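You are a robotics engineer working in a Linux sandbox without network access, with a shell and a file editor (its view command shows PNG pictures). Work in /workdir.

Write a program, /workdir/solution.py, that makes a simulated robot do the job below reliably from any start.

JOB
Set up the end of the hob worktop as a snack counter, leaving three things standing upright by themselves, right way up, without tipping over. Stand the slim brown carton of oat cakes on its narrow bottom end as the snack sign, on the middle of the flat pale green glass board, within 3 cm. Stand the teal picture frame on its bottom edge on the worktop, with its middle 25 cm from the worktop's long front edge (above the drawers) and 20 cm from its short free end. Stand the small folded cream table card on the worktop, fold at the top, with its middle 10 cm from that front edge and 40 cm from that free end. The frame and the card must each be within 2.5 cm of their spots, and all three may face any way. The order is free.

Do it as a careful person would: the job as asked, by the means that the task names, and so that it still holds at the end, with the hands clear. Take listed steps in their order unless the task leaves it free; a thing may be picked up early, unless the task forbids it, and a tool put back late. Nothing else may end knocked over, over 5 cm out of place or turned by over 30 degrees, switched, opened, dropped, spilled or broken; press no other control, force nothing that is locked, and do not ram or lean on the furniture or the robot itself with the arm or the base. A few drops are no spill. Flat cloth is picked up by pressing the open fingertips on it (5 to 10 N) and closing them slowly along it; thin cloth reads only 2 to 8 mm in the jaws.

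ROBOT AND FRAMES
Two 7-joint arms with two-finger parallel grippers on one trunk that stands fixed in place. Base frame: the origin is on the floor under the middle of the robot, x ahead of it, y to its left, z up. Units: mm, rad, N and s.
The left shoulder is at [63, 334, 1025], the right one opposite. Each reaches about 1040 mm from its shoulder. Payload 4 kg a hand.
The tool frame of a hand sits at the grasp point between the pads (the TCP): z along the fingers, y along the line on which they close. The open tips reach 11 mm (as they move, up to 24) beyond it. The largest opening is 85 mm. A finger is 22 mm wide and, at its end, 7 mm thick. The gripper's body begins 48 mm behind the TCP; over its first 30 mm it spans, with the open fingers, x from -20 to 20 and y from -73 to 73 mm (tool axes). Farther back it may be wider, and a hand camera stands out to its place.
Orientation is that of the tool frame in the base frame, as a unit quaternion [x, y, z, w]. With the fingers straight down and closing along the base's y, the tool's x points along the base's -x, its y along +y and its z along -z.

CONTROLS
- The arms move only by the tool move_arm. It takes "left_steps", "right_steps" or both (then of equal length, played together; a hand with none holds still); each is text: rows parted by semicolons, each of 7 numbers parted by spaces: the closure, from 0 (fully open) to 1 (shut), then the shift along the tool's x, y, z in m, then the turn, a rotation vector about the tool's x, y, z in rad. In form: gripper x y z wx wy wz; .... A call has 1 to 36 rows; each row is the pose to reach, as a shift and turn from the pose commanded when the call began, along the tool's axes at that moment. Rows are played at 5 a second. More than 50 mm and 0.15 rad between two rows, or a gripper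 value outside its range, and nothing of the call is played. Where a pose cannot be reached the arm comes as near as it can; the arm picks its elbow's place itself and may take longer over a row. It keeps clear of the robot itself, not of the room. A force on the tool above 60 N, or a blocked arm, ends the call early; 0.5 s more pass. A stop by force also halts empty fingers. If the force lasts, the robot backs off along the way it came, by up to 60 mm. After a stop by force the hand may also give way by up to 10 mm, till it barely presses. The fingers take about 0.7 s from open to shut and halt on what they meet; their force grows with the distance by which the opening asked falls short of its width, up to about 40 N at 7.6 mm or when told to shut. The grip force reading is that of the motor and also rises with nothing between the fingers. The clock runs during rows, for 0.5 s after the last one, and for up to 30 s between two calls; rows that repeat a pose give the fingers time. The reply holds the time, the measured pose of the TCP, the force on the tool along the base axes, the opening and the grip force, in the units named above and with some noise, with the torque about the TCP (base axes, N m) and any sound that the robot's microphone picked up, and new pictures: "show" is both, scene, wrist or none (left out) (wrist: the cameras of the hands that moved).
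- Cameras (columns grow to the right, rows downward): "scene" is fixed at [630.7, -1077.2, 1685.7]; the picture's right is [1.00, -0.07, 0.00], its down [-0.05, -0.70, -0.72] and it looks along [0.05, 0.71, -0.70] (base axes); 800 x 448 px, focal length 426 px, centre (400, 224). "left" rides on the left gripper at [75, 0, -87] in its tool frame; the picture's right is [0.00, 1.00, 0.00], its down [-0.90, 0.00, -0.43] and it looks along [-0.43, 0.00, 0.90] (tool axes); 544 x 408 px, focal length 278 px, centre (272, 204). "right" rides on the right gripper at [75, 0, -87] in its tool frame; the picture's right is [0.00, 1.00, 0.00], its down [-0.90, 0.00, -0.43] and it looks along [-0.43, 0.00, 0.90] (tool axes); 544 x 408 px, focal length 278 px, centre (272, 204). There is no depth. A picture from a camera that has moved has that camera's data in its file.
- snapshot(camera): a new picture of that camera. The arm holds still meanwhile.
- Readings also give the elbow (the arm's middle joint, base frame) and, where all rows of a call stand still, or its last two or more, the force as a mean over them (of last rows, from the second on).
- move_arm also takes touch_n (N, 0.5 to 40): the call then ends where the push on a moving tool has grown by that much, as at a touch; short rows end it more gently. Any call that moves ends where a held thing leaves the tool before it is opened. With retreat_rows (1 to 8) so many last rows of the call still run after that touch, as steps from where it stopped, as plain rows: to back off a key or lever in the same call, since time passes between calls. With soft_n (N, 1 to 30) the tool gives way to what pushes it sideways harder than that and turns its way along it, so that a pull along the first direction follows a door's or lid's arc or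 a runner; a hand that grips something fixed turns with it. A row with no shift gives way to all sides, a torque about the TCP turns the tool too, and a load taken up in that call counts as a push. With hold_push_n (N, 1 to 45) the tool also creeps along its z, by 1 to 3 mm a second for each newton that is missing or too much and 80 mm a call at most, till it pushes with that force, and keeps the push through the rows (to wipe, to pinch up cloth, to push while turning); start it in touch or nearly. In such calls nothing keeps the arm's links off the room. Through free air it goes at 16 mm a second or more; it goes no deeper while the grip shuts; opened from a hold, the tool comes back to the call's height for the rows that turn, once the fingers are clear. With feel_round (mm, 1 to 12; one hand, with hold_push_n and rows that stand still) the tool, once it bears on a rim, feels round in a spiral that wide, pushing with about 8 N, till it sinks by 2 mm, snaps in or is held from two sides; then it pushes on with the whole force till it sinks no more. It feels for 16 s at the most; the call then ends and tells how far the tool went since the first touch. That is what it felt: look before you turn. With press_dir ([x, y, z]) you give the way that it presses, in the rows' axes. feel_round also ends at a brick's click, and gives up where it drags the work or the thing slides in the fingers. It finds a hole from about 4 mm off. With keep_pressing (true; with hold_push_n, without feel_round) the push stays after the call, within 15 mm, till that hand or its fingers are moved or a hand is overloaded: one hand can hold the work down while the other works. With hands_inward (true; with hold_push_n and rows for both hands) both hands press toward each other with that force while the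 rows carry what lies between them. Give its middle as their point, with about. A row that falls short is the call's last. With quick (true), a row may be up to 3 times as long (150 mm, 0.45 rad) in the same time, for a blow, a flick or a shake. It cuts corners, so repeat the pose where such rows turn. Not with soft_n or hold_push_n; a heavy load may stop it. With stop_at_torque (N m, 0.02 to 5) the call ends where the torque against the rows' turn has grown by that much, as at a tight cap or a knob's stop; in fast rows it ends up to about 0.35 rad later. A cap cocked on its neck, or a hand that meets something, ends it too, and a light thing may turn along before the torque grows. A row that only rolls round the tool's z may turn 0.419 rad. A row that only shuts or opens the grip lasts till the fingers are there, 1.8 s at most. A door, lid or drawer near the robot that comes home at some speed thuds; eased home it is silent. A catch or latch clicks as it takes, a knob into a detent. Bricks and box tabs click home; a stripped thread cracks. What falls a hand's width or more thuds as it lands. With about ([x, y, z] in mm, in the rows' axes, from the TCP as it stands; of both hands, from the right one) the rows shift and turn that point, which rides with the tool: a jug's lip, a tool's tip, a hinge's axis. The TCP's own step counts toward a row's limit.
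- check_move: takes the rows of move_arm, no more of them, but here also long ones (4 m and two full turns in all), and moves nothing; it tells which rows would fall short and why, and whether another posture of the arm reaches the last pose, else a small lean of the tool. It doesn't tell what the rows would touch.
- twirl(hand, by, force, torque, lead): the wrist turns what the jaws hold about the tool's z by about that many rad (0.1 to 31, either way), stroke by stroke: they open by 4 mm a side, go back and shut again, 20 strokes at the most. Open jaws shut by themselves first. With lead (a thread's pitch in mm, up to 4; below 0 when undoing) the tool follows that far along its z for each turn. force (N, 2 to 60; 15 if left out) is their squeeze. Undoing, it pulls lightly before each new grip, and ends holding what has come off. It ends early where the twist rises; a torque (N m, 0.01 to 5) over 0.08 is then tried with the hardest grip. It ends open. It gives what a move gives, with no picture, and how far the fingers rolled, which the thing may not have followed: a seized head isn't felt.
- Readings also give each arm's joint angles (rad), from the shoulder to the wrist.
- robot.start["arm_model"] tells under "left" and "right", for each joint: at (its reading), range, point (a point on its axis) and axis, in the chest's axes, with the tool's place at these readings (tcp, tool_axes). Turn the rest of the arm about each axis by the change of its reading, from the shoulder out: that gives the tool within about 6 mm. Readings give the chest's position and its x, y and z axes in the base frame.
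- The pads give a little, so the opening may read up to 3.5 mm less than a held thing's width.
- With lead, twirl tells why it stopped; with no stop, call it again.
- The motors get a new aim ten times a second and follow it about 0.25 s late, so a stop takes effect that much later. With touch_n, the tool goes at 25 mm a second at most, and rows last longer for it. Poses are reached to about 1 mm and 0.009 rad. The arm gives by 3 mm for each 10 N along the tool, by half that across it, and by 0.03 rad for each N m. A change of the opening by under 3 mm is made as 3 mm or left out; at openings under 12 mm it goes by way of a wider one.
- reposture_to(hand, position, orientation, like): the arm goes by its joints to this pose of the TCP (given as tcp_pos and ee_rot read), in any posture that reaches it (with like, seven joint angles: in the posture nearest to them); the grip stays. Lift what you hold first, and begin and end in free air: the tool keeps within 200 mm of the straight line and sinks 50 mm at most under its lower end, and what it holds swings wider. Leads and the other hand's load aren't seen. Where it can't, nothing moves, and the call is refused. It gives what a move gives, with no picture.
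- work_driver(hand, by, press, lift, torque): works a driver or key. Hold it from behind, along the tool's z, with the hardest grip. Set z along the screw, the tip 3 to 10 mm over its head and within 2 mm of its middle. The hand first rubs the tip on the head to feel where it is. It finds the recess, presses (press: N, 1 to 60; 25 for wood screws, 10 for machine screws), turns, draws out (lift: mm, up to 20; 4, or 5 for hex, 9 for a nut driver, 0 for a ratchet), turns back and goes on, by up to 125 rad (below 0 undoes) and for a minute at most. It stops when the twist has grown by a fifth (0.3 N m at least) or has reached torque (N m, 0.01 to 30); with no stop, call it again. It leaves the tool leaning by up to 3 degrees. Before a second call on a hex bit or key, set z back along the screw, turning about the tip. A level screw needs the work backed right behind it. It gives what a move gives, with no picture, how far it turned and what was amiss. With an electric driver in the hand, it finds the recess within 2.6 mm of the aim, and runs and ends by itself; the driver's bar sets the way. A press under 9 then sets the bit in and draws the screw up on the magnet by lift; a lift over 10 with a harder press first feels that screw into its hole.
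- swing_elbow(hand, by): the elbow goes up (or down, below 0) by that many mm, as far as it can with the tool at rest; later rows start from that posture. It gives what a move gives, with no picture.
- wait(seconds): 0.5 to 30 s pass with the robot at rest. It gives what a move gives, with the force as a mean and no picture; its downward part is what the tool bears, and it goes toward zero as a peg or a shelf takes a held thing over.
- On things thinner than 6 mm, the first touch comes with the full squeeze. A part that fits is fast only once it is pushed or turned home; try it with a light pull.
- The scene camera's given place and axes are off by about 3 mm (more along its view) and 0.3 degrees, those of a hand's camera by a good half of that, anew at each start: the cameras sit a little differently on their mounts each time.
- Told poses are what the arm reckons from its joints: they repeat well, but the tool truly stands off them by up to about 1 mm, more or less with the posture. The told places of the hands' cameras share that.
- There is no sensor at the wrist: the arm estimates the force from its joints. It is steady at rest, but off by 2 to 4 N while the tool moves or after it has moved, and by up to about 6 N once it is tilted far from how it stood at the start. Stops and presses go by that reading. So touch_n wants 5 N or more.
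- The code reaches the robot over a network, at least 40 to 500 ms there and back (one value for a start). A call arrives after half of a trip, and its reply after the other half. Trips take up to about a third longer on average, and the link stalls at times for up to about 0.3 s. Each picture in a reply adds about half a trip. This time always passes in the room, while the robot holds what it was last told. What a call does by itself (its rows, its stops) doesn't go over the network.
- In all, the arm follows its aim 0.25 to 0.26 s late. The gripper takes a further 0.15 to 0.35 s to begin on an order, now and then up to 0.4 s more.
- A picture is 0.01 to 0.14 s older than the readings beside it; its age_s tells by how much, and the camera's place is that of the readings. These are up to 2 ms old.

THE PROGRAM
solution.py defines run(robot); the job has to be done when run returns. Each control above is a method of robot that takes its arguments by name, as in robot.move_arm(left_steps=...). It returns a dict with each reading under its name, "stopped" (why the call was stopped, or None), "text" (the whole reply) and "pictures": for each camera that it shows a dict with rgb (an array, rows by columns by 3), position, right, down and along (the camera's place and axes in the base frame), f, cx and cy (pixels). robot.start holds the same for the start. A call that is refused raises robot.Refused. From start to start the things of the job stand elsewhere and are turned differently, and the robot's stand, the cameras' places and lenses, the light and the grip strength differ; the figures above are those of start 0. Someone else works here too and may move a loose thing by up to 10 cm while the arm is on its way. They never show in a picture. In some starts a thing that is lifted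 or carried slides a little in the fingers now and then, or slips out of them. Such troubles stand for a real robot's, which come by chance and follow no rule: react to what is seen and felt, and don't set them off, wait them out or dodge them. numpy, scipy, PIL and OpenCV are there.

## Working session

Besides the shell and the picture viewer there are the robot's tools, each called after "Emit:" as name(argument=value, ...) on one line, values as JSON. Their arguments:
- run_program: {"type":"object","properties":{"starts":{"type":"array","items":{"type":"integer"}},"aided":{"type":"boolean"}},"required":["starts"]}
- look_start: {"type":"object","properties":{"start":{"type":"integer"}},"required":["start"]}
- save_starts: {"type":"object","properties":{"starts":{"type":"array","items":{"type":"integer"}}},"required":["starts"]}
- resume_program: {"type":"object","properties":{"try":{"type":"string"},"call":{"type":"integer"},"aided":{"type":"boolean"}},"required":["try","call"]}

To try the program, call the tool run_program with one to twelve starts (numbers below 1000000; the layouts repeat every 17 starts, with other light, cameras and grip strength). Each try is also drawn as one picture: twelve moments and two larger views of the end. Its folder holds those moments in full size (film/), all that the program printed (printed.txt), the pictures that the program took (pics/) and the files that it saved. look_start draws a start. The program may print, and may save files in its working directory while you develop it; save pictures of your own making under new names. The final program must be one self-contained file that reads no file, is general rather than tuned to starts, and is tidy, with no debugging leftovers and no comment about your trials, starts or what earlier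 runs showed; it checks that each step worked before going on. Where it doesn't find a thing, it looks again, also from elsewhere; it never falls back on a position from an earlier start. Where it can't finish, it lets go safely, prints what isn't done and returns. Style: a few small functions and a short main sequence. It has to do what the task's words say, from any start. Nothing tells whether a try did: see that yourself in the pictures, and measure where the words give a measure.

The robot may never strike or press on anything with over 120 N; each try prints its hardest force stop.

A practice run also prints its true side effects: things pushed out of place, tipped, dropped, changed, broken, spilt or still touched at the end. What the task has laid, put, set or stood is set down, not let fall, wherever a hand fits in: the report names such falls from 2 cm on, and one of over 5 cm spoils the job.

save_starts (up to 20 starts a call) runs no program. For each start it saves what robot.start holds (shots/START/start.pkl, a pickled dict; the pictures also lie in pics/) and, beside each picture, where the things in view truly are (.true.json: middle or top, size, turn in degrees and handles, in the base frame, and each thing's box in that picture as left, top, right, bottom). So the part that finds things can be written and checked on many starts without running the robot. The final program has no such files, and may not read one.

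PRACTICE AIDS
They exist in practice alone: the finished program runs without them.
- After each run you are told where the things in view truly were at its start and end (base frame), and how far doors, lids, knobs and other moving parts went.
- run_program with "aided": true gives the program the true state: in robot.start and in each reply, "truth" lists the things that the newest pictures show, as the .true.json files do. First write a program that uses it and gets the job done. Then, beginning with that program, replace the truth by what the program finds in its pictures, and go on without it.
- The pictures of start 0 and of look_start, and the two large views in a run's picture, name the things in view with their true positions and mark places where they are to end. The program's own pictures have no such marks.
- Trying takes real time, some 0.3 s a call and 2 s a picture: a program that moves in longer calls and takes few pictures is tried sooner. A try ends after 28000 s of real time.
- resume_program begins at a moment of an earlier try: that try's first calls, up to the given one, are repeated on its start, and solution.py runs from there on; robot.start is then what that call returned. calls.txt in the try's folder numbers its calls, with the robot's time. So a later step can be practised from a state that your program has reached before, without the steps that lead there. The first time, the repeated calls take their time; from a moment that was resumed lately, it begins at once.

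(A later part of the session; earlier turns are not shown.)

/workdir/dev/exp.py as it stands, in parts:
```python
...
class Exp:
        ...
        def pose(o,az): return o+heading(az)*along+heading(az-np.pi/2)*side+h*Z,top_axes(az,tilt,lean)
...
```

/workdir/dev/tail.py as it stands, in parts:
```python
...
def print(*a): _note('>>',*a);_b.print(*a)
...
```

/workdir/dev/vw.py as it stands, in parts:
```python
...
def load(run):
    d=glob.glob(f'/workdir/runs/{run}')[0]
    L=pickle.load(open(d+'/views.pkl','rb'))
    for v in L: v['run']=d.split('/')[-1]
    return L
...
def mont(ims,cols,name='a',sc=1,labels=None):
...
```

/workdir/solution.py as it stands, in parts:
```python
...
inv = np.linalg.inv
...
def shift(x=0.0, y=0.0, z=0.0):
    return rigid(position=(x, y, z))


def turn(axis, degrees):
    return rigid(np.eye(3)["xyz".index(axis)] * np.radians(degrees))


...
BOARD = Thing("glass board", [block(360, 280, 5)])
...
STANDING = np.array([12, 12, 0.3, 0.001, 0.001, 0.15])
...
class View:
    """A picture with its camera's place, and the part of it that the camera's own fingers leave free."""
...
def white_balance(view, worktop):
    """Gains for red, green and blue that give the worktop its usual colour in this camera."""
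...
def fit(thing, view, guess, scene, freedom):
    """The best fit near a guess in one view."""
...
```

Emit:
run_program(starts=[5012,5013,5014,5015,5016,6101,7203,8305,9407,10509,11611,12713])

```text
start 5012: the program ran to its end; ended at 392 s after 284 calls; force stops 0; side effects: none; picture: runs/035_start5012/film.png
truly, at the start (base frame, mm): oat cakes box middle [744.0, -269.0, 995.0], turned -135.0 degrees; glass worktop saver middle [972.0, -357.0, 912.0], turned -135.0 degrees; photo frame middle [709.0, -81.0, 1000.0], turned -135.0 degrees; hob worktop end top [636.0, 120.0, 910.0], turned -45.0 degrees; table card middle [497.0, -2.0, 933.0], turned -135.0 degrees
truly, at the end (base frame, mm): oat cakes box middle [981.0, -365.0, 1000.0], turned -165.0 degrees; glass worktop saver middle [982.0, -365.0, 912.0], turned -134.0 degrees; photo frame middle [573.0, 146.0, 1000.0], turned -136.0 degrees; hob worktop end top [636.0, 120.0, 910.0], turned -45.0 degrees; table card middle [610.0, -99.0, 933.0], turned -139.0 degrees
truly, parts that move: milk frother start button slides from 0 (shut) to 4 (open) mm: -0 at the start, -0 to -0 on the way, -0 at the end; kettle switch turns from 0 (shut) to 14 (open) degrees: 0 at the start, 0 to 0 on the way, 0 at the end; end unit top drawer slides from 0 (shut) to 492 (open) mm: 0 at the start, 0 to 0 on the way, 0 at the end
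Looking again: the oat cake carton slid in the fingers or was held up.
Looking again: the oat cake carton slid in the fingers or was held up.
Looking again: the oat cake carton slid in the fingers or was held up.
Looking again: the picture frame slid in the fingers or was held up.
Looking again: the table card is no longer where it was.

start 5013: the program ran to its end; ended at 283 s after 167 calls; force stops 0; side effects: none; picture: runs/035_start5013/film.png
truly, at the start (base frame, mm): oat cakes box middle [811.0, -227.0, 995.0], turned -135.0 degrees; glass worktop saver middle [945.0, -467.0, 912.0], turned -131.0 degrees; photo frame middle [692.0, -147.0, 1000.0], turned -135.0 degrees; hob worktop end top [601.0, 85.0, 910.0], turned -45.0 degrees; table card middle [559.0, -24.0, 933.0], turned -135.0 degrees; cocoa jug middle [657.0, 374.0, 945.0], turned -135.0 degrees; mobile phone middle [834.0, -14.0, 914.0], turned -115.0 degrees
truly, at the end (base frame, mm): oat cakes box middle [943.0, -469.0, 1000.0], turned -155.0 degrees; glass worktop saver middle [945.0, -467.0, 912.0], turned -131.0 degrees; photo frame middle [538.0, 118.0, 1000.0], turned -135.0 degrees; hob worktop end top [601.0, 85.0, 910.0], turned -45.0 degrees; table card middle [575.0, -129.0, 933.0], turned -128.0 degrees
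truly, parts that move: kettle switch turns from 0 (shut) to 14 (open) degrees: 0 at the start, 0 to 0 on the way, 0 at the end; milk frother start button slides from 0 (shut) to 4 (open) mm: -0 at the start, -0 to -0 on the way, -0 at the end; end unit top drawer slides from 0 (shut) to 492 (open) mm: 0 at the start, 0 to 0 on the way, 0 at the end
Looking again: the table card is no longer where it was.

start 5014: the program ran to its end; ended at 226 s after 154 calls; force stops 0; side effects: none; picture: runs/035_start5014/film.png
truly, at the start (base frame, mm): oat cakes box middle [761.0, -35.0, 995.0], turned -135.0 degrees; glass worktop saver middle [928.0, -366.0, 912.0], turned -47.0 degrees; photo frame middle [616.0, 1.0, 1000.0], turned -135.0 degrees; hob worktop end top [636.0, 120.0, 910.0], turned -45.0 degrees; table card middle [507.0, 22.0, 933.0], turned -135.0 degrees; cocoa jug middle [692.0, 410.0, 945.0], turned -135.0 degrees
truly, at the end (base frame, mm): oat cakes box middle [925.0, -368.0, 1000.0], turned -155.0 degrees; glass worktop saver middle [928.0, -366.0, 912.0], turned -47.0 degrees; photo frame middle [579.0, 150.0, 1000.0], turned -134.0 degrees; hob worktop end top [636.0, 120.0, 910.0], turned -45.0 degrees; table card middle [613.0, -98.0, 933.0], turned -134.0 degrees
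truly, parts that move: milk frother start button slides from 0 (shut) to 4 (open) mm: -0 at the start, -0 to -0 on the way, -0 at the end; kettle switch turns from 0 (shut) to 14 (open) degrees: 0 at the start, 0 to 0 on the way, 0 at the end; end unit top drawer slides from 0 (shut) to 492 (open) mm: 0 at the start, 0 to 0 on the way, 0 at the end

start 5015: the program ran to its end; ended at 296 s after 210 calls; force stops 0; side effects: none; picture: runs/035_start5015/film.png
truly, at the start (base frame, mm): oat cakes box middle [724.0, -158.0, 995.0], turned -135.0 degrees; glass worktop saver middle [909.0, -504.0, 912.0], turned 56.0 degrees; photo frame middle [542.0, -132.0, 1000.0], turned -135.0 degrees; hob worktop end top [601.0, 14.0, 910.0], turned -45.0 degrees; table card middle [482.0, 137.0, 933.0], turned -135.0 degrees
truly, at the end (base frame, mm): oat cakes box middle [907.0, -505.0, 1000.0], turned -154.0 degrees; glass worktop saver middle [909.0, -504.0, 912.0], turned 56.0 degrees; photo frame middle [539.0, 48.0, 1000.0], turned -135.0 degrees; hob worktop end top [601.0, 14.0, 910.0], turned -45.0 degrees; table card middle [576.0, -200.0, 933.0], turned -118.0 degrees
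truly, parts that move: milk frother start button slides from 0 (shut) to 4 (open) mm: -0 at the start, -0 to -0 on the way, -0 at the end; kettle switch turns from 0 (shut) to 14 (open) degrees: 0 at the start, 0 to 0 on the way, 0 at the end; end unit top drawer slides from 0 (shut) to 492 (open) mm: 0 at the start, 0 to 0 on the way, 0 at the end
Looking again: the table card slid in the fingers or was held up.

start 5016: the program ran to its end; ended at 302 s after 196 calls; force stops 0; side effects: none; picture: runs/035_start5016/film.png
truly, at the start (base frame, mm): oat cakes box middle [740.0, -172.0, 995.0], turned -135.0 degrees; glass worktop saver middle [861.0, -399.0, 912.0], turned 39.0 degrees; photo frame middle [641.0, -136.0, 1000.0], turned -135.0 degrees; hob worktop end top [636.0, 50.0, 910.0], turned -45.0 degrees; table card middle [565.0, -90.0, 933.0], turned -135.0 degrees; cocoa jug middle [692.0, 339.0, 945.0], turned -135.0 degrees
truly, at the end (base frame, mm): oat cakes box middle [861.0, -400.0, 1000.0], turned -135.0 degrees; glass worktop saver middle [861.0, -399.0, 912.0], turned 39.0 degrees; photo frame middle [575.0, 84.0, 1000.0], turned -135.0 degrees; hob worktop end top [636.0, 50.0, 910.0], turned -45.0 degrees; table card middle [609.0, -164.0, 933.0], turned -123.0 degrees
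truly, parts that move: kettle switch turns from 0 (shut) to 14 (open) degrees: 0 at the start, 0 to 0 on the way, 0 at the end; milk frother start button slides from 0 (shut) to 4 (open) mm: -0 at the start, -0 to -0 on the way, -0 at the end; end unit top drawer slides from 0 (shut) to 492 (open) mm: 0 at the start, 0 to 0 on the way, 0 at the end
Looking again: the table card slid in the fingers or was held up.
Looking again: the table card is no longer where it was.

start 6101: the program ran to its end; ended at 349 s after 218 calls; force stops 0; side effects: none; picture: runs/035_start6101/film.png
truly, at the start (base frame, mm): oat cakes box middle [811.0, -227.0, 995.0], turned -135.0 degrees; glass worktop saver middle [945.0, -467.0, 912.0], turned -131.0 degrees; photo frame middle [692.0, -147.0, 1000.0], turned -135.0 degrees; hob worktop end top [601.0, 85.0, 910.0], turned -45.0 degrees; table card middle [559.0, -24.0, 933.0], turned -135.0 degrees
truly, at the end (base frame, mm): oat cakes box middle [944.0, -468.0, 1000.0], turned -154.0 degrees; glass worktop saver middle [945.0, -467.0, 912.0], turned -131.0 degrees; photo frame middle [540.0, 119.0, 1000.0], turned -135.0 degrees; hob worktop end top [601.0, 85.0, 910.0], turned -45.0 degrees; table card middle [575.0, -130.0, 933.0], turned -133.0 degrees
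truly, parts that move: kettle switch turns from 0 (shut) to 14 (open) degrees: 0 at the start, 0 to 0 on the way, 0 at the end; milk frother start button slides from 0 (shut) to 4 (open) mm: -0 at the start, -0 to -0 on the way, -0 at the end; end unit top drawer slides from 0 (shut) to 492 (open) mm: 0 at the start, 0 to 0 on the way, 0 at the end
Looking again: the picture frame slid in the fingers or was held up.
Looking again: the picture frame slid in the fingers or was held up.

start 7203: the program ran to its end; ended at 330 s after 235 calls; force stops 0; side effects: none; picture: runs/035_start7203/film.png
truly, at the start (base frame, mm): oat cakes box middle [735.0, -157.0, 995.0], turned -135.0 degrees; glass worktop saver middle [937.0, -392.0, 912.0], turned -135.0 degrees; photo frame middle [653.0, -101.0, 1000.0], turned -135.0 degrees; hob worktop end top [601.0, 85.0, 910.0], turned -45.0 degrees; table card middle [461.0, 201.0, 933.0], turned -135.0 degrees
truly, at the end (base frame, mm): oat cakes box middle [934.0, -391.0, 1000.0], turned -155.0 degrees; glass worktop saver middle [937.0, -392.0, 912.0], turned -135.0 degrees; photo frame middle [542.0, 119.0, 1000.0], turned -135.0 degrees; hob worktop end top [601.0, 85.0, 910.0], turned -45.0 degrees; table card middle [579.0, -124.0, 933.0], turned -119.0 degrees
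truly, parts that move: kettle switch turns from 0 (shut) to 14 (open) degrees: 0 at the start, 0 to 0 on the way, 0 at the end; milk frother start button slides from 0 (shut) to 4 (open) mm: -0 at the start, -0 to -0 on the way, -0 at the end; end unit top drawer slides from 0 (shut) to 492 (open) mm: 0 at the start, 0 to 0 on the way, 0 at the end
Looking again: the picture frame slid in the fingers or was held up.
Looking again: the table card slid in the fingers or was held up.

start 8305: the program ran to its end; ended at 349 s after 224 calls; force stops 0; side effects: none; picture: runs/035_start8305/film.png
truly, at the start (base frame, mm): oat cakes box middle [760.0, -293.0, 995.0], turned -135.0 degrees; glass worktop saver middle [955.0, -506.0, 912.0], turned -132.0 degrees; photo frame middle [635.0, -215.0, 1000.0], turned -135.0 degrees; hob worktop end top [601.0, 14.0, 910.0], turned -45.0 degrees; table card middle [361.0, -17.0, 933.0], turned -135.0 degrees
truly, at the end (base frame, mm): oat cakes box middle [951.0, -506.0, 1000.0], turned -158.0 degrees; glass worktop saver middle [955.0, -506.0, 912.0], turned -133.0 degrees; photo frame middle [540.0, 48.0, 1000.0], turned -135.0 degrees; hob worktop end top [601.0, 14.0, 910.0], turned -45.0 degrees; table card middle [576.0, -201.0, 933.0], turned -135.0 degrees
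truly, parts that move: kettle switch turns from 0 (shut) to 14 (open) degrees: 0 at the start, 0 to 0 on the way, 0 at the end; milk frother start button slides from 0 (shut) to 4 (open) mm: -0 at the start, -0 to -0 on the way, -0 at the end; end unit top drawer slides from 0 (shut) to 492 (open) mm: 0 at the start, 0 to 0 on the way, 0 at the end
Looking again: the oat cake carton slid in the fingers or was held up.
Looking again: the oat cake carton slid in the fingers or was held up.

start 9407: the program ran to its end; ended at 232 s after 167 calls; force stops 0; side effects: none; picture: runs/035_start9407/film.png
truly, at the start (base frame, mm): oat cakes box middle [693.0, -208.0, 995.0], turned -135.0 degrees; glass worktop saver middle [937.0, -392.0, 912.0], turned -135.0 degrees; photo frame middle [623.0, -71.0, 1000.0], turned -135.0 degrees; hob worktop end top [601.0, 85.0, 910.0], turned -45.0 degrees; table card middle [361.0, 153.0, 933.0], turned -135.0 degrees; cocoa jug middle [657.0, 374.0, 945.0], turned -135.0 degrees
truly, at the end (base frame, mm): oat cakes box middle [936.0, -394.0, 1000.0], turned -155.0 degrees; glass worktop saver middle [937.0, -392.0, 912.0], turned -135.0 degrees; photo frame middle [543.0, 116.0, 1000.0], turned -135.0 degrees; hob worktop end top [601.0, 85.0, 910.0], turned -45.0 degrees; table card middle [578.0, -131.0, 933.0], turned -135.0 degrees
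truly, parts that move: milk frother start button slides from 0 (shut) to 4 (open) mm: -0 at the start, -0 to -0 on the way, -0 at the end; kettle switch turns from 0 (shut) to 14 (open) degrees: 0 at the start, 0 to 0 on the way, 0 at the end; end unit top drawer slides from 0 (shut) to 492 (open) mm: 0 at the start, 0 to 0 on the way, 0 at the end

start 10509: the program ran to its end; ended at 246 s after 159 calls; force stops 0; side effects: none; picture: runs/035_start10509/film.png
truly, at the start (base frame, mm): oat cakes box middle [600.0, -236.0, 995.0], turned -135.0 degrees; glass worktop saver middle [904.0, -398.0, 912.0], turned 51.0 degrees; photo frame middle [667.0, -131.0, 1000.0], turned -135.0 degrees; hob worktop end top [601.0, 85.0, 910.0], turned -45.0 degrees; table card middle [426.0, -52.0, 933.0], turned -135.0 degrees
truly, at the end (base frame, mm): oat cakes box middle [905.0, -398.0, 1000.0], turned -155.0 degrees; glass worktop saver middle [904.0, -398.0, 912.0], turned 51.0 degrees; photo frame middle [542.0, 116.0, 1000.0], turned -135.0 degrees; hob worktop end top [601.0, 85.0, 910.0], turned -45.0 degrees; table card middle [575.0, -126.0, 933.0], turned -129.0 degrees
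truly, parts that move: end unit top drawer slides from 0 (shut) to 492 (open) mm: 0 at the start, 0 to 0 on the way, 0 at the end

start 11611: the program ran to its end; ended at 212 s after 175 calls; force stops 0; side effects: none; picture: runs/035_start11611/film.png
truly, at the start (base frame, mm): oat cakes box middle [724.0, -158.0, 995.0], turned -135.0 degrees; glass worktop saver middle [909.0, -504.0, 912.0], turned 56.0 degrees; photo frame middle [542.0, -132.0, 1000.0], turned -135.0 degrees; hob worktop end top [601.0, 14.0, 910.0], turned -45.0 degrees; table card middle [482.0, 137.0, 933.0], turned -135.0 degrees; cocoa jug middle [657.0, 304.0, 945.0], turned -135.0 degrees
truly, at the end (base frame, mm): oat cakes box middle [907.0, -503.0, 1000.0], turned -154.0 degrees; glass worktop saver middle [909.0, -504.0, 912.0], turned 55.0 degrees; photo frame middle [537.0, 45.0, 1000.0], turned -135.0 degrees; hob worktop end top [601.0, 14.0, 910.0], turned -45.0 degrees; table card middle [573.0, -202.0, 933.0], turned -116.0 degrees
truly, parts that move: milk frother start button slides from 0 (shut) to 4 (open) mm: -0 at the start, -0 to -0 on the way, -0 at the end; kettle switch turns from 0 (shut) to 14 (open) degrees: 0 at the start, 0 to 0 on the way, 0 at the end

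start 12713: the program ran to its end; ended at 184 s after 149 calls; force stops 0; side effects: none; picture: runs/035_start12713/film.png
truly, at the start (base frame, mm): oat cakes box middle [744.0, -269.0, 995.0], turned -135.0 degrees; glass worktop saver middle [972.0, -357.0, 912.0], turned -135.0 degrees; photo frame middle [709.0, -81.0, 1000.0], turned -135.0 degrees; hob worktop end top [636.0, 120.0, 910.0], turned -45.0 degrees; table card middle [497.0, -2.0, 933.0], turned -135.0 degrees
truly, at the end (base frame, mm): oat cakes box middle [967.0, -355.0, 1000.0], turned -155.0 degrees; glass worktop saver middle [972.0, -357.0, 912.0], turned -135.0 degrees; photo frame middle [576.0, 148.0, 1000.0], turned -135.0 degrees; hob worktop end top [636.0, 120.0, 910.0], turned -45.0 degrees; table card middle [610.0, -99.0, 933.0], turned -133.0 degrees
truly, parts that move: milk frother start button slides from 0 (shut) to 4 (open) mm: -0 at the start, -0 to -0 on the way, -0 at the end; kettle switch turns from 0 (shut) to 14 (open) degrees: 0 at the start, 0 to 0 on the way, 0 at the end; end unit top drawer slides from 0 (shut) to 492 (open) mm: 0 at the start, 0 to 0 on the way, 0 at the end
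```

```bash
cd /workdir; ls runs/035_start5012/pics | grep png | tr '\n' ' ' | cut -c1-1500; echo; sed -n 1,130p runs/035_start5012/calls.txt | awk '{printf "%s:%s:%s ", $1,$2,substr($4,1,4)}'; cat dev/vw.py
```

```text
000_left.png 000_right.png 000_scene.png 003_left.png 006_right.png 008_right.png 011_left.png 016_right.png 018_right.png 020_right.png 023_right.png 025_right.png 027_right.png 028_right.png 029_left.png 032_right.png 034_right.png 041_right.png 044_right.png 045_left.png 050_right.png 052_right.png 054_right.png 057_right.png 059_right.png 061_right.png 062_right.png 063_left.png 066_right.png 068_right.png 070_right.png 072_right.png 075_right.png 083_right.png 086_right.png 087_left.png 092_right.png 094_right.png 096_right.png 098_right.png 101_right.png 103_right.png 104_right.png 105_left.png 107_right.png 109_right.png 112_right.png 120_right.png 122_right.png 123_left.png 128_right.png 130_right.png 132_right.png 134_right.png 136_right.png 139_right.png 140_right.png 141_left.png 143_right.png 145_right.png 147_right.png 149_right.png 151_right.png 154_right.png 156_right.png 158_right.png 166_right.png 168_right.png 169_left.png 174_right.png 176_right.png 178_right.png 180_right.png 182_right.png 184_right.png 185_right.png 186_left.png 189_right.png 191_right.png 200_right.png 202_right.png 203_left.png 208_right.png 210_right.png 212_right.png 214_right.png 216_right.png 218_right.png 219_right.png 220_left.png 222_right.png 225_right.png 227_right.png 229_right.png 231_right.png 233_right.png 235_right.png 237_right.png 239_right.png 241_right.png 243_right.png 245_right.png 253_right.png 255_right.png 256_left.png 261_right.png 263_right.png 265_right.png 267

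1:1.0:move 2:3.2:repo 3:3.3:snap 4:10.7:repo 5:10.8:snap 6:13.1:repo 7:13.2:snap 8:18.8:repo 9:18.9:snap 10:35.2:repo 11:35.3:chec 12:36.5:move 13:36.6:snap 14:38.0:move 15:38.0:snap 16:39.6:move 17:39.8:snap 18:41.4:move 19:41.5:snap 20:43.1:move 21:43.2:snap 22:44.9:move 23:45.0:snap 24:45.3:snap 25:45.5:snap 26:47.5:move 27:47.6:snap 28:48.8:move 29:48.9:snap 30:51.1:move 31:52.9:move 32:54.3:move 33:56.5:repo 34:57.9:move 35:58.0:snap 36:60.2:repo 37:60.3:snap 38:60.7:snap 39:75.5:repo 40:75.7:chec 41:76.7:move 42:76.8:snap 43:78.1:move 44:78.2:snap 45:79.8:move 46:79.9:snap 47:81.4:move 48:81.5:snap 49:83.2:move 50:83.3:snap 51:84.9:move 52:85.0:snap 53:85.2:snap 54:85.4:snap 55:87.6:move 56:87.7:snap 57:88.8:move 58:88.9:snap 59:90.2:move 60:90.3:snap 61:92.0:move 62:92.2:snap 63:93.5:move 64:93.6:snap 65:95.9:move 66:97.1:move 67:98.9:move 68:99.9:move 69:102.1:repo 70:103.5:move 71:103.6:snap 72:105.8:repo 73:105.9:snap 74:106.3:snap 75:120.8:repo 76:121.0:chec 77:122.2:move 78:122.3:snap 79:123.6:move 80:123.7:snap 81:125.2:move 82:125.4:snap 83:126.9:move 84:127.0:snap 85:128.6:move 86:128.7:snap 87:130.3:move 88:130.4:snap 89:130.7:snap 90:130.8:snap 91:132.9:move 92:133.0:snap 93:135.1:move 94:135.2:snap 95:137.5:move 96:137.6:snap 97:139.7:move 98:142.5:move 99:144.3:move 100:145.3:move 101:147.2:repo 102:148.4:move 103:148.5:snap 104:150.7:repo 105:150.8:snap 106:151.2:snap 107:165.3:repo 108:165.4:chec 109:166.6:move 110:166.7:snap 111:168.0:move 112:168.1:snap 113:169.7:move 114:169.8:snap 115:171.4:move 116:171.5:snap 117:173.1:move 118:173.2:snap 119:174.8:move 120:174.9:snap 121:175.1:snap 122:175.3:snap 123:177.3:move 124:177.4:snap 125:178.6:move 126:178.7:snap 127:180.1:move 128:180.2:snap 129:181.6:move 130:181.7:snap import pickle,glob,cv2,numpy as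 np,sys
def load(run):
    d=glob.glob(f'/workdir/runs/{run}')[0]
    L=pickle.load(open(d+'/views.pkl','rb'))
    for v in L: v['run']=d.split('/')[-1]
    return L
def pic(v): return {**v['picture'],'rgb':cv2.imdecode(v['picture']['rgb'],cv2.IMREAD_UNCHANGED)}
def mont(ims,cols,name='a',sc=1,labels=None):
    ims=[im.copy() for im in ims]
    h,w=ims[0].shape[:2]
    for k,im in enumerate(ims):
        if im.shape[:2]!=(h,w):
            s=min(h/im.shape[0],w/im.shape[1]);im=cv2.resize(im,None,fx=s,fy=s,interpolation=cv2.INTER_AREA)[:h,:w]
            im=cv2.copyMakeBorder(im,0,h-im.shape[0],0,w-im.shape[1],0)
        if sc!=1: im=cv2.resize(im,None,fx=sc,fy=sc,interpolation=cv2.INTER_AREA if sc<1 else cv2.INTER_CUBIC)
        if labels: cv2.putText(im,str(labels[k]),(4,16),0,.5,(255,255,0),2)
        ims[k]=im
    while len(ims)%cols: ims.append(ims[0]*0)
    cv2.imwrite(f'/workdir/v/{name}.png',np.vstack([np.hstack(ims[i:i+cols]) for i in range(0,len(ims),cols)])[...,::-1])
```

```bash
cd /workdir/dev; python3 - <<'P'
from vw import *
import json
N=[66,68,70,72,75,83,107,109,112,120,143,145]
d='/workdir/runs/035_start5012/pics/'
for n in N: print(n,np.round(json.load(open(f'{d}{n:03d}_right.json'))['position']))
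mont([cv2.imread(f'{d}{n:03d}_right.png')[...,::-1] for n in N],4,sc=.68,labels=N)
P
```

```text
66 [ 680. -333. 1142.]
68 [ 681. -333. 1160.]
70 [ 703. -340. 1161.]
72 [ 731. -344. 1180.]
75 [ 748. -357. 1179.]
83 [ 641. -402. 1345.]
107 [ 748. -357. 1146.]
109 [ 747. -357. 1166.]
112 [ 772. -361. 1185.]
120 [ 642. -402. 1344.]
143 [ 762. -365. 1146.]
145 [ 763. -365. 1164.]
```

View /workdir/v/a.png

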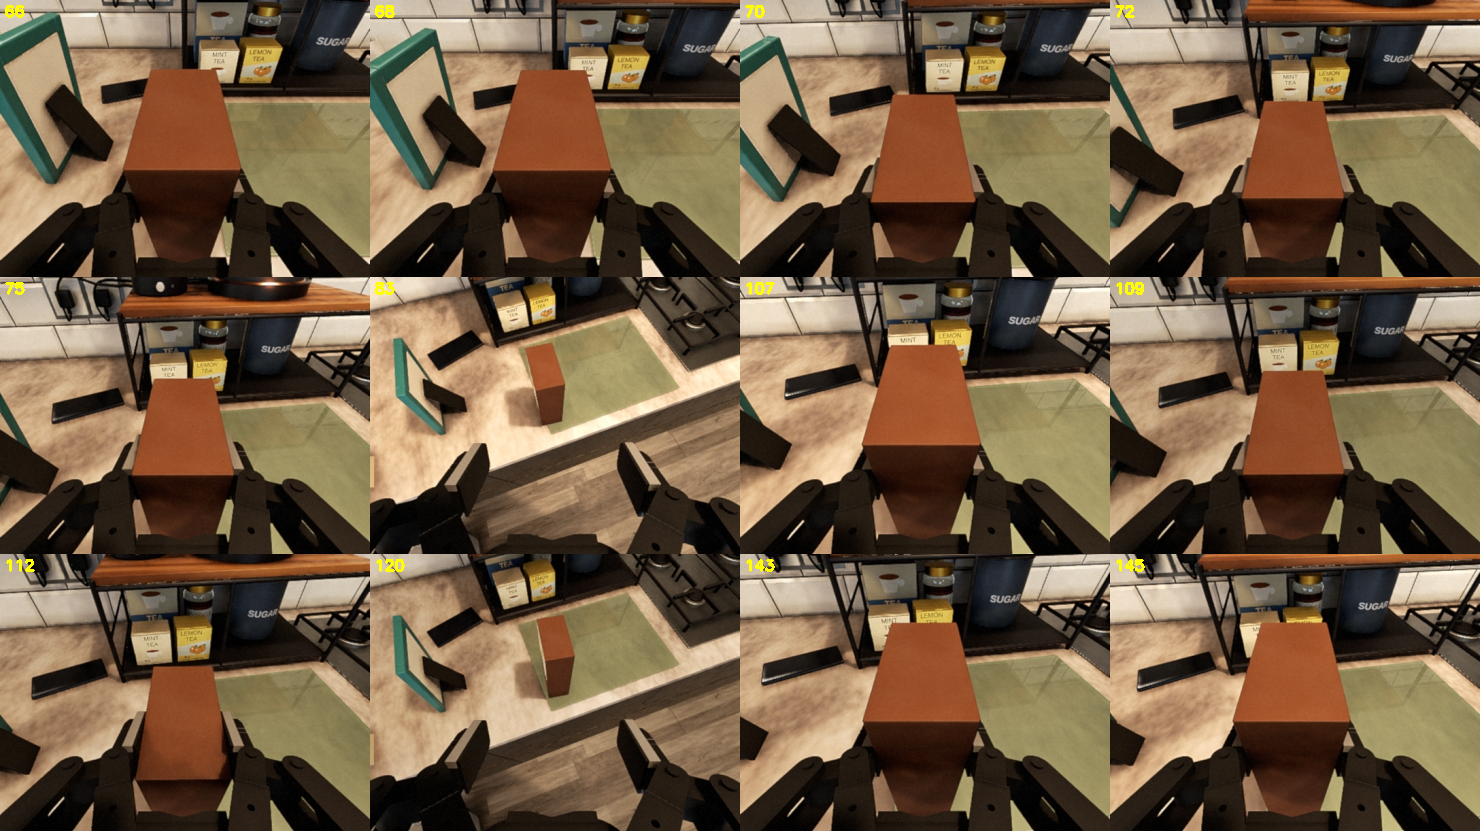

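```bash
cd /workdir/dev; python3 - <<'P'
import sys,json,cv2,numpy as np
sys.path.insert(0,'/workdir')
from solution import *
d='/workdir/runs/035_start5012/pics/'
g=shift(972,-357,910)@turn('z',-45)
for n in (6,41,83,120,166,200,253):
    j=json.load(open(f'{d}{n:03d}_right.json'));p={**j,'rgb':cv2.imread(f'{d}{n:03d}_right.png')[...,::-1]}
    if n==6: print(j.keys())
    R=np.array([p['right'],p['down'],p['along']]).T
    C=np.array([[0,1,0],[-.9,0,-.43],[-.43,0,.9]]).T
    tool=np.eye(4);tool[:3,:3]=R@np.linalg.inv(C);tool[:3,3]=np.array(p['position'])-tool[:3,:3]@(75,0,-87)
    v=View(p,tool,85);v=View(p,tool,85,None,white_balance(v,shift(636,120,910)@turn('z',-45)@shift(-265,-275)))
    f=fit(BOARD,v,g,{},STANDING);print(n,f.pose[:2,3].round(1),round(float(f.quality),2))
P
```

```text
dict_keys(['position', 'right', 'down', 'along', 'f', 'cx', 'cy', 'age_s'])
6 [ 971.3 -356.1] 0.94
41 [ 971.8 -355.7] 0.94
83 [ 980.8 -363.8] 0.84
120 [ 981.2 -364. ] 0.89
166 [ 981.2 -364.1] 0.89
200 [ 980.7 -364.3] 0.88
253 [ 981.3 -364.3] 0.88
```

Emit:
run_program(starts=[20011,31337,45678,58211,77003,123457,234569,345671,456793,567811,678913,912347])

```text
start 20011: the program ran to its end; ended at 189 s after 155 calls; force stops 0; side effects: none; picture: runs/036_start20011/film.png
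truly, at the start (base frame, mm): oat cakes box middle [739.0, -149.0, 995.0], turned -135.0 degrees; glass worktop saver middle [937.0, -392.0, 912.0], turned -135.0 degrees; photo frame middle [570.0, -15.0, 1000.0], turned -135.0 degrees; hob worktop end top [601.0, 85.0, 910.0], turned -45.0 degrees; table card middle [364.0, 22.0, 933.0], turned -135.0 degrees; cocoa jug middle [657.0, 374.0, 945.0], turned -135.0 degrees; mobile phone middle [834.0, -14.0, 914.0], turned -115.0 degrees
truly, at the end (base frame, mm): oat cakes box middle [933.0, -393.0, 1000.0], turned -156.0 degrees; glass worktop saver middle [937.0, -392.0, 912.0], turned -135.0 degrees; photo frame middle [542.0, 117.0, 1000.0], turned -136.0 degrees; hob worktop end top [601.0, 85.0, 910.0], turned -45.0 degrees; table card middle [577.0, -129.0, 933.0], turned -135.0 degrees
truly, parts that move: kettle switch turns from 0 (shut) to 14 (open) degrees: 0 at the start, 0 to 0 on the way, 0 at the end; milk frother start button slides from 0 (shut) to 4 (open) mm: -0 at the start, -0 to -0 on the way, -0 at the end; end unit top drawer slides from 0 (shut) to 492 (open) mm: 0 at the start, 0 to 0 on the way, 0 at the end

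start 31337: the program ran to its end; ended at 212 s after 171 calls; force stops 0; side effects: none; picture: runs/036_start31337/film.png
truly, at the start (base frame, mm): oat cakes box middle [693.0, -208.0, 995.0], turned -135.0 degrees; glass worktop saver middle [937.0, -392.0, 912.0], turned -135.0 degrees; photo frame middle [623.0, -71.0, 1000.0], turned -135.0 degrees; hob worktop end top [601.0, 85.0, 910.0], turned -45.0 degrees; table card middle [361.0, 153.0, 933.0], turned -135.0 degrees
truly, at the end (base frame, mm): oat cakes box middle [936.0, -391.0, 1000.0], turned -155.0 degrees; glass worktop saver middle [937.0, -392.0, 912.0], turned -135.0 degrees; photo frame middle [539.0, 118.0, 1000.0], turned -135.0 degrees; hob worktop end top [601.0, 85.0, 910.0], turned -45.0 degrees; table card middle [573.0, -130.0, 933.0], turned -135.0 degrees
truly, parts that move: milk frother start button slides from 0 (shut) to 4 (open) mm: -0 at the start, -0 to -0 on the way, -0 at the end; kettle switch turns from 0 (shut) to 14 (open) degrees: 0 at the start, 0 to 0 on the way, 0 at the end
Looking again: the right arm refused a move: it found no way there; nothing moved.

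start 45678: the program ran to its end; ended at 184 s after 154 calls; force stops 0; side effects: none; picture: runs/036_start45678/film.png
truly, at the start (base frame, mm): oat cakes box middle [761.0, -35.0, 995.0], turned -135.0 degrees; glass worktop saver middle [928.0, -366.0, 912.0], turned -47.0 degrees; photo frame middle [616.0, 1.0, 1000.0], turned -135.0 degrees; hob worktop end top [636.0, 120.0, 910.0], turned -45.0 degrees; table card middle [507.0, 22.0, 933.0], turned -135.0 degrees
truly, at the end (base frame, mm): oat cakes box middle [928.0, -365.0, 1000.0], turned -155.0 degrees; glass worktop saver middle [928.0, -366.0, 912.0], turned -47.0 degrees; photo frame middle [578.0, 153.0, 1000.0], turned -135.0 degrees; hob worktop end top [636.0, 120.0, 910.0], turned -45.0 degrees; table card middle [613.0, -94.0, 933.0], turned -135.0 degrees
truly, parts that move: milk frother start button slides from 0 (shut) to 4 (open) mm: -0 at the start, -0 to -0 on the way, -0 at the end; kettle switch turns from 0 (shut) to 14 (open) degrees: 0 at the start, 0 to 0 on the way, 0 at the end; end unit top drawer slides from 0 (shut) to 492 (open) mm: 0 at the start, 0 to 0 on the way, 0 at the end

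start 58211: the program ran to its end; ended at 228 s after 160 calls; force stops 0; side effects: none; picture: runs/036_start58211/film.png
truly, at the start (base frame, mm): oat cakes box middle [600.0, -236.0, 995.0], turned -135.0 degrees; glass worktop saver middle [904.0, -398.0, 912.0], turned 51.0 degrees; photo frame middle [667.0, -131.0, 1000.0], turned -135.0 degrees; hob worktop end top [601.0, 85.0, 910.0], turned -45.0 degrees; table card middle [426.0, -52.0, 933.0], turned -135.0 degrees; cocoa jug middle [657.0, 374.0, 945.0], turned -135.0 degrees
truly, at the end (base frame, mm): oat cakes box middle [904.0, -400.0, 1000.0], turned -155.0 degrees; glass worktop saver middle [904.0, -398.0, 912.0], turned 51.0 degrees; photo frame middle [542.0, 118.0, 1000.0], turned -135.0 degrees; hob worktop end top [601.0, 85.0, 910.0], turned -45.0 degrees; table card middle [576.0, -129.0, 933.0], turned -134.0 degrees
truly, parts that move: milk frother start button slides from 0 (shut) to 4 (open) mm: -0 at the start, -0 to -0 on the way, -0 at the end; end unit top drawer slides from 0 (shut) to 492 (open) mm: 0 at the start, 0 to 0 on the way, 0 at the end

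start 77003: the program ran to its end; ended at 188 s after 150 calls; force stops 0; side effects: none; picture: runs/036_start77003/film.png
truly, at the start (base frame, mm): oat cakes box middle [782.0, -167.0, 995.0], turned -135.0 degrees; glass worktop saver middle [937.0, -392.0, 912.0], turned -135.0 degrees; photo frame middle [629.0, -79.0, 1000.0], turned -135.0 degrees; hob worktop end top [601.0, 85.0, 910.0], turned -45.0 degrees; table card middle [500.0, -57.0, 933.0], turned -135.0 degrees
truly, at the end (base frame, mm): oat cakes box middle [934.0, -392.0, 1000.0], turned -155.0 degrees; glass worktop saver middle [937.0, -392.0, 912.0], turned -135.0 degrees; photo frame middle [539.0, 117.0, 1000.0], turned -135.0 degrees; hob worktop end top [601.0, 85.0, 910.0], turned -45.0 degrees; table card middle [574.0, -132.0, 933.0], turned -135.0 degrees
truly, parts that move: kettle switch turns from 0 (shut) to 14 (open) degrees: 0 at the start, 0 to 0 on the way, 0 at the end; milk frother start button slides from 0 (shut) to 4 (open) mm: -0 at the start, -0 to -0 on the way, -0 at the end

start 123457: the program ran to its end; ended at 344 s after 240 calls; force stops 0; side effects: none; picture: runs/036_start123457/film.png
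truly, at the start (base frame, mm): oat cakes box middle [600.0, -236.0, 995.0], turned -135.0 degrees; glass worktop saver middle [904.0, -398.0, 912.0], turned 51.0 degrees; photo frame middle [667.0, -131.0, 1000.0], turned -135.0 degrees; hob worktop end top [601.0, 85.0, 910.0], turned -45.0 degrees; table card middle [426.0, -52.0, 933.0], turned -135.0 degrees
truly, at the end (base frame, mm): oat cakes box middle [901.0, -397.0, 1000.0], turned -155.0 degrees; glass worktop saver middle [904.0, -398.0, 912.0], turned 51.0 degrees; photo frame middle [542.0, 118.0, 1000.0], turned -137.0 degrees; hob worktop end top [601.0, 85.0, 910.0], turned -45.0 degrees; table card middle [578.0, -129.0, 933.0], turned -120.0 degrees
truly, parts that move: milk frother start button slides from 0 (shut) to 4 (open) mm: -0 at the start, -0 to -0 on the way, -0 at the end; kettle switch turns from 0 (shut) to 14 (open) degrees: 0 at the start, 0 to 0 on the way, 0 at the end; end unit top drawer slides from 0 (shut) to 492 (open) mm: 0 at the start, 0 to 0 on the way, 0 at the end
Looking again: the picture frame slid in the fingers or was held up.
Looking again: the table card is no longer where it was.
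Looking again: the table card slid in the fingers or was held up.

start 234569: the program ran to its end; ended at 238 s after 160 calls; force stops 0; side effects: none; picture: runs/036_start234569/film.png
truly, at the start (base frame, mm): oat cakes box middle [600.0, -236.0, 995.0], turned -135.0 degrees; glass worktop saver middle [904.0, -398.0, 912.0], turned 51.0 degrees; photo frame middle [667.0, -131.0, 1000.0], turned -135.0 degrees; hob worktop end top [601.0, 85.0, 910.0], turned -45.0 degrees; table card middle [426.0, -52.0, 933.0], turned -135.0 degrees; cocoa jug middle [657.0, 374.0, 945.0], turned -135.0 degrees
truly, at the end (base frame, mm): oat cakes box middle [901.0, -398.0, 1000.0], turned -156.0 degrees; glass worktop saver middle [904.0, -398.0, 912.0], turned 51.0 degrees; photo frame middle [543.0, 116.0, 1000.0], turned -134.0 degrees; hob worktop end top [601.0, 85.0, 910.0], turned -45.0 degrees; table card middle [578.0, -131.0, 933.0], turned -137.0 degrees
truly, parts that move: milk frother start button slides from 0 (shut) to 4 (open) mm: -0 at the start, -0 to -0 on the way, -0 at the end; kettle switch turns from 0 (shut) to 14 (open) degrees: 0 at the start, 0 to 0 on the way, 0 at the end; end unit top drawer slides from 0 (shut) to 492 (open) mm: 0 at the start, 0 to 0 on the way, 0 at the end

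start 345671: the program ran to its end; ended at 206 s after 147 calls; force stops 0; side effects: none; picture: runs/036_start345671/film.png
truly, at the start (base frame, mm): oat cakes box middle [782.0, -167.0, 995.0], turned -135.0 degrees; glass worktop saver middle [937.0, -392.0, 912.0], turned -135.0 degrees; photo frame middle [629.0, -79.0, 1000.0], turned -135.0 degrees; hob worktop end top [601.0, 85.0, 910.0], turned -45.0 degrees; table card middle [500.0, -57.0, 933.0], turned -135.0 degrees
truly, at the end (base frame, mm): oat cakes box middle [936.0, -393.0, 1000.0], turned -155.0 degrees; glass worktop saver middle [937.0, -392.0, 912.0], turned -135.0 degrees; photo frame middle [541.0, 118.0, 1000.0], turned -136.0 degrees; hob worktop end top [601.0, 85.0, 910.0], turned -45.0 degrees; table card middle [576.0, -130.0, 933.0], turned -137.0 degrees
truly, parts that move: kettle switch turns from 0 (shut) to 14 (open) degrees: 0 at the start, 0 to 0 on the way, 0 at the end; milk frother start button slides from 0 (shut) to 4 (open) mm: -0 at the start, -0 to -0 on the way, -0 at the end; end unit top drawer slides from 0 (shut) to 492 (open) mm: 0 at the start, 0 to 0 on the way, 0 at the end

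start 456793: the program ran to its end; ended at 270 s after 171 calls; force stops 0; side effects: none; picture: runs/036_start456793/film.png
truly, at the start (base frame, mm): oat cakes box middle [600.0, -236.0, 995.0], turned -135.0 degrees; glass worktop saver middle [904.0, -398.0, 912.0], turned 51.0 degrees; photo frame middle [667.0, -131.0, 1000.0], turned -135.0 degrees; hob worktop end top [601.0, 85.0, 910.0], turned -45.0 degrees; table card middle [426.0, -52.0, 933.0], turned -135.0 degrees
truly, at the end (base frame, mm): oat cakes box middle [903.0, -395.0, 1000.0], turned -157.0 degrees; glass worktop saver middle [904.0, -398.0, 912.0], turned 51.0 degrees; photo frame middle [540.0, 118.0, 1000.0], turned -136.0 degrees; hob worktop end top [601.0, 85.0, 910.0], turned -45.0 degrees; table card middle [576.0, -129.0, 933.0], turned -133.0 degrees
truly, parts that move: milk frother start button slides from 0 (shut) to 4 (open) mm: -0 at the start, -0 to -0 on the way, -0 at the end; kettle switch turns from 0 (shut) to 14 (open) degrees: 0 at the start, 0 to 0 on the way, 0 at the end; end unit top drawer slides from 0 (shut) to 492 (open) mm: 0 at the start, 0 to 0 on the way, 0 at the end
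Looking again: the table card is no longer where it was.

start 567811: the program ran to its end; ended at 260 s after 153 calls; force stops 0; side effects: none; picture: runs/036_start567811/film.png
truly, at the start (base frame, mm): oat cakes box middle [746.0, -268.0, 995.0], turned -135.0 degrees; glass worktop saver middle [937.0, -392.0, 912.0], turned -135.0 degrees; photo frame middle [674.0, -122.0, 1000.0], turned -135.0 degrees; hob worktop end top [601.0, 85.0, 910.0], turned -45.0 degrees; table card middle [494.0, -28.0, 933.0], turned -135.0 degrees
truly, at the end (base frame, mm): oat cakes box middle [935.0, -395.0, 1000.0], turned -155.0 degrees; glass worktop saver middle [937.0, -392.0, 912.0], turned -135.0 degrees; photo frame middle [542.0, 118.0, 1000.0], turned -136.0 degrees; hob worktop end top [601.0, 85.0, 910.0], turned -45.0 degrees; table card middle [576.0, -128.0, 933.0], turned -134.0 degrees
truly, parts that move: kettle switch turns from 0 (shut) to 14 (open) degrees: 0 at the start, 0 to 0 on the way, 0 at the end; milk frother start button slides from 0 (shut) to 4 (open) mm: -0 at the start, -0 to -0 on the way, -0 at the end; end unit top drawer slides from 0 (shut) to 492 (open) mm: 0 at the start, 0 to 0 on the way, 0 at the end

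start 678913: the program ran to its end; ended at 298 s after 219 calls; force stops 0; side effects: none; picture: runs/036_start678913/film.png
truly, at the start (base frame, mm): oat cakes box middle [740.0, -172.0, 995.0], turned -135.0 degrees; glass worktop saver middle [861.0, -399.0, 912.0], turned 39.0 degrees; photo frame middle [641.0, -136.0, 1000.0], turned -135.0 degrees; hob worktop end top [636.0, 50.0, 910.0], turned -45.0 degrees; table card middle [565.0, -90.0, 933.0], turned -135.0 degrees
truly, at the end (base frame, mm): oat cakes box middle [861.0, -397.0, 1000.0], turned -135.0 degrees; glass worktop saver middle [861.0, -399.0, 912.0], turned 39.0 degrees; photo frame middle [577.0, 81.0, 1000.0], turned -136.0 degrees; hob worktop end top [636.0, 50.0, 910.0], turned -45.0 degrees; table card middle [612.0, -163.0, 933.0], turned -130.0 degrees
truly, parts that move: milk frother start button slides from 0 (shut) to 4 (open) mm: -0 at the start, -0 to -0 on the way, -0 at the end; kettle switch turns from 0 (shut) to 14 (open) degrees: 0 at the start, 0 to 0 on the way, 0 at the end; end unit top drawer slides from 0 (shut) to 492 (open) mm: 0 at the start, 0 to 0 on the way, 0 at the end
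Looking again: the table card slid in the fingers or was held up.
Looking again: the table card slid in the fingers or was held up.

start 912347: the program ran to its end; ended at 212 s after 158 calls; force stops 0; side effects: none; picture: runs/036_start912347/film.png
truly, at the start (base frame, mm): oat cakes box middle [626.0, -268.0, 995.0], turned -135.0 degrees; glass worktop saver middle [937.0, -392.0, 912.0], turned -135.0 degrees; photo frame middle [581.0, -113.0, 1000.0], turned -135.0 degrees; hob worktop end top [601.0, 85.0, 910.0], turned -45.0 degrees; table card middle [392.0, -25.0, 933.0], turned -135.0 degrees
truly, at the end (base frame, mm): oat cakes box middle [931.0, -393.0, 1000.0], turned -155.0 degrees; glass worktop saver middle [937.0, -392.0, 912.0], turned -135.0 degrees; photo frame middle [538.0, 117.0, 1000.0], turned -135.0 degrees; hob worktop end top [601.0, 85.0, 910.0], turned -45.0 degrees; table card middle [575.0, -133.0, 933.0], turned -135.0 degrees
truly, parts that move: milk frother start button slides from 0 (shut) to 4 (open) mm: -0 at the start, -0 to -0 on the way, -0 at the end; kettle switch turns from 0 (shut) to 14 (open) degrees: 0 at the start, 0 to 0 on the way, 0 at the end; end unit top drawer slides from 0 (shut) to 492 (open) mm: 0 at the start, 0 to 0 on the way, 0 at the end
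```

```bash
cd /workdir; for k in "slid in" "no longer" "refused" "Not done" "Stopping"; do echo "$k: $(grep -l "$k" runs/03[456]_*/printed.txt | wc -l)"; done; ls -d runs/03[456]_* | wc -l; for d in runs/03[456]_*; do cmp -s solution.py $d/solution.py || echo differs $d; done; grep -n "^import\|^from" solution.py; tail -22 solution.py
```

```text
slid in: 11
no longer: 5
refused: 1
Not done: 0
Stopping: 0
36
7:import contextlib
8:import functools
9:import itertools
10:from collections import namedtuple
12:import cv2
13:import numpy as np
14:from scipy.spatial.transform import Rotation


def run(robot):
    arms = {name: Arm(robot, name) for name in SHOULDER}
    scene, failures = {}, []
    try:
        worktop = find_worktop(arms["left"])
        for moves_left in range(MOST_MOVES, -1, -1):
            scene = {**survey(arms, worktop), "failures": failures}
            move = next_move(scene) if moves_left else None
            if move is None:
                break
            try:
                carry_out(arms, move, scene)
            except Trouble as trouble:
                print(f"Looking again: {trouble}.")
                failures += [(move.hand, pose @ move.hold) for pose in (scene[move.thing], move.route[-1])]
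    except Trouble as trouble:
        print(f"Stopping: {trouble}.")
    for thing in JOB:
        if miss(thing, scene) > REDO:
            print(f"Not done: the {thing.name} was not seen standing on its spot.")
```

View /workdir/runs/036_start123457/film.png

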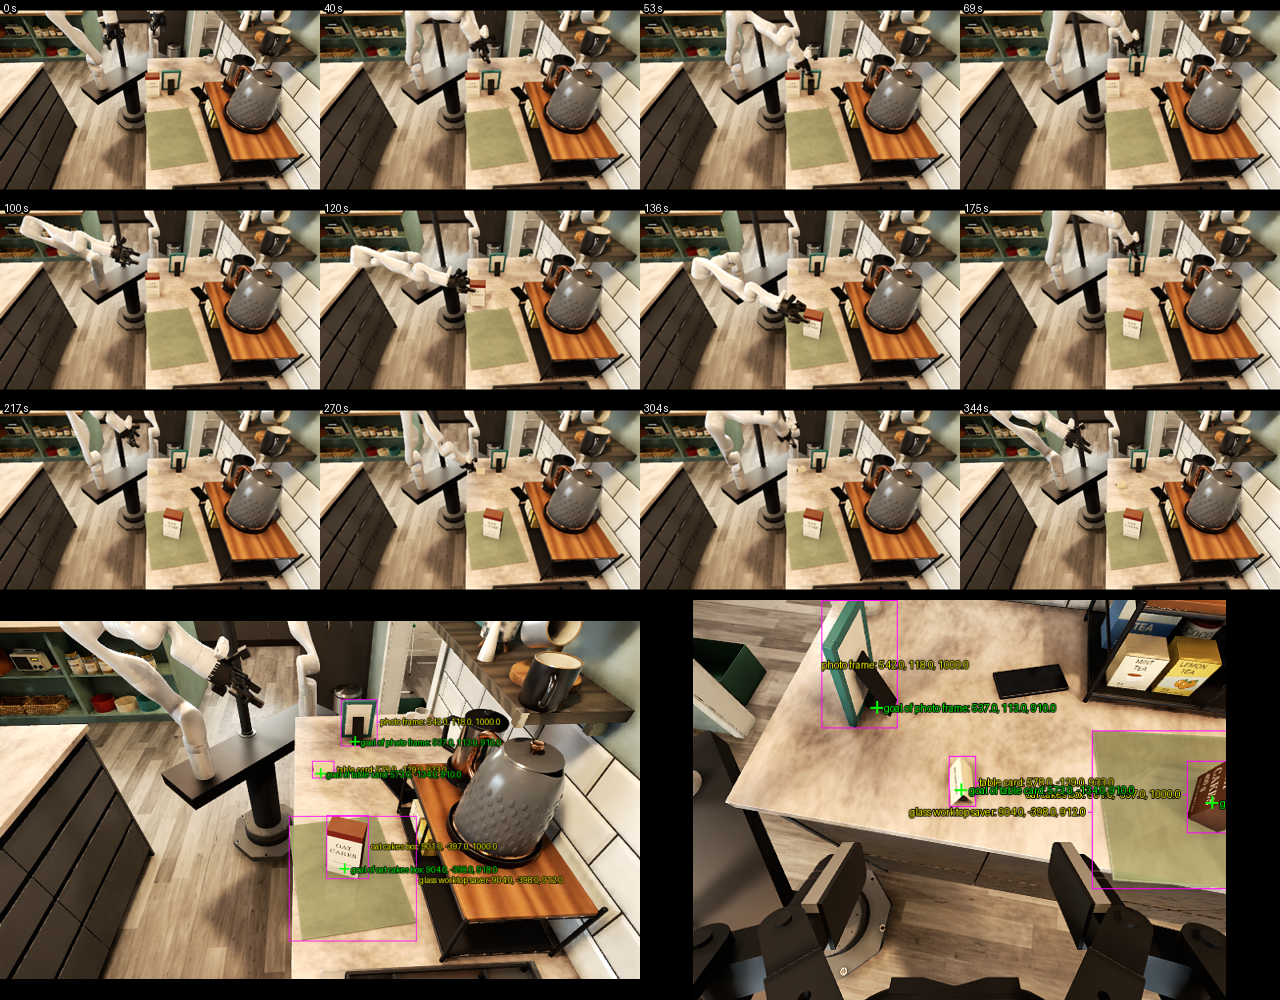

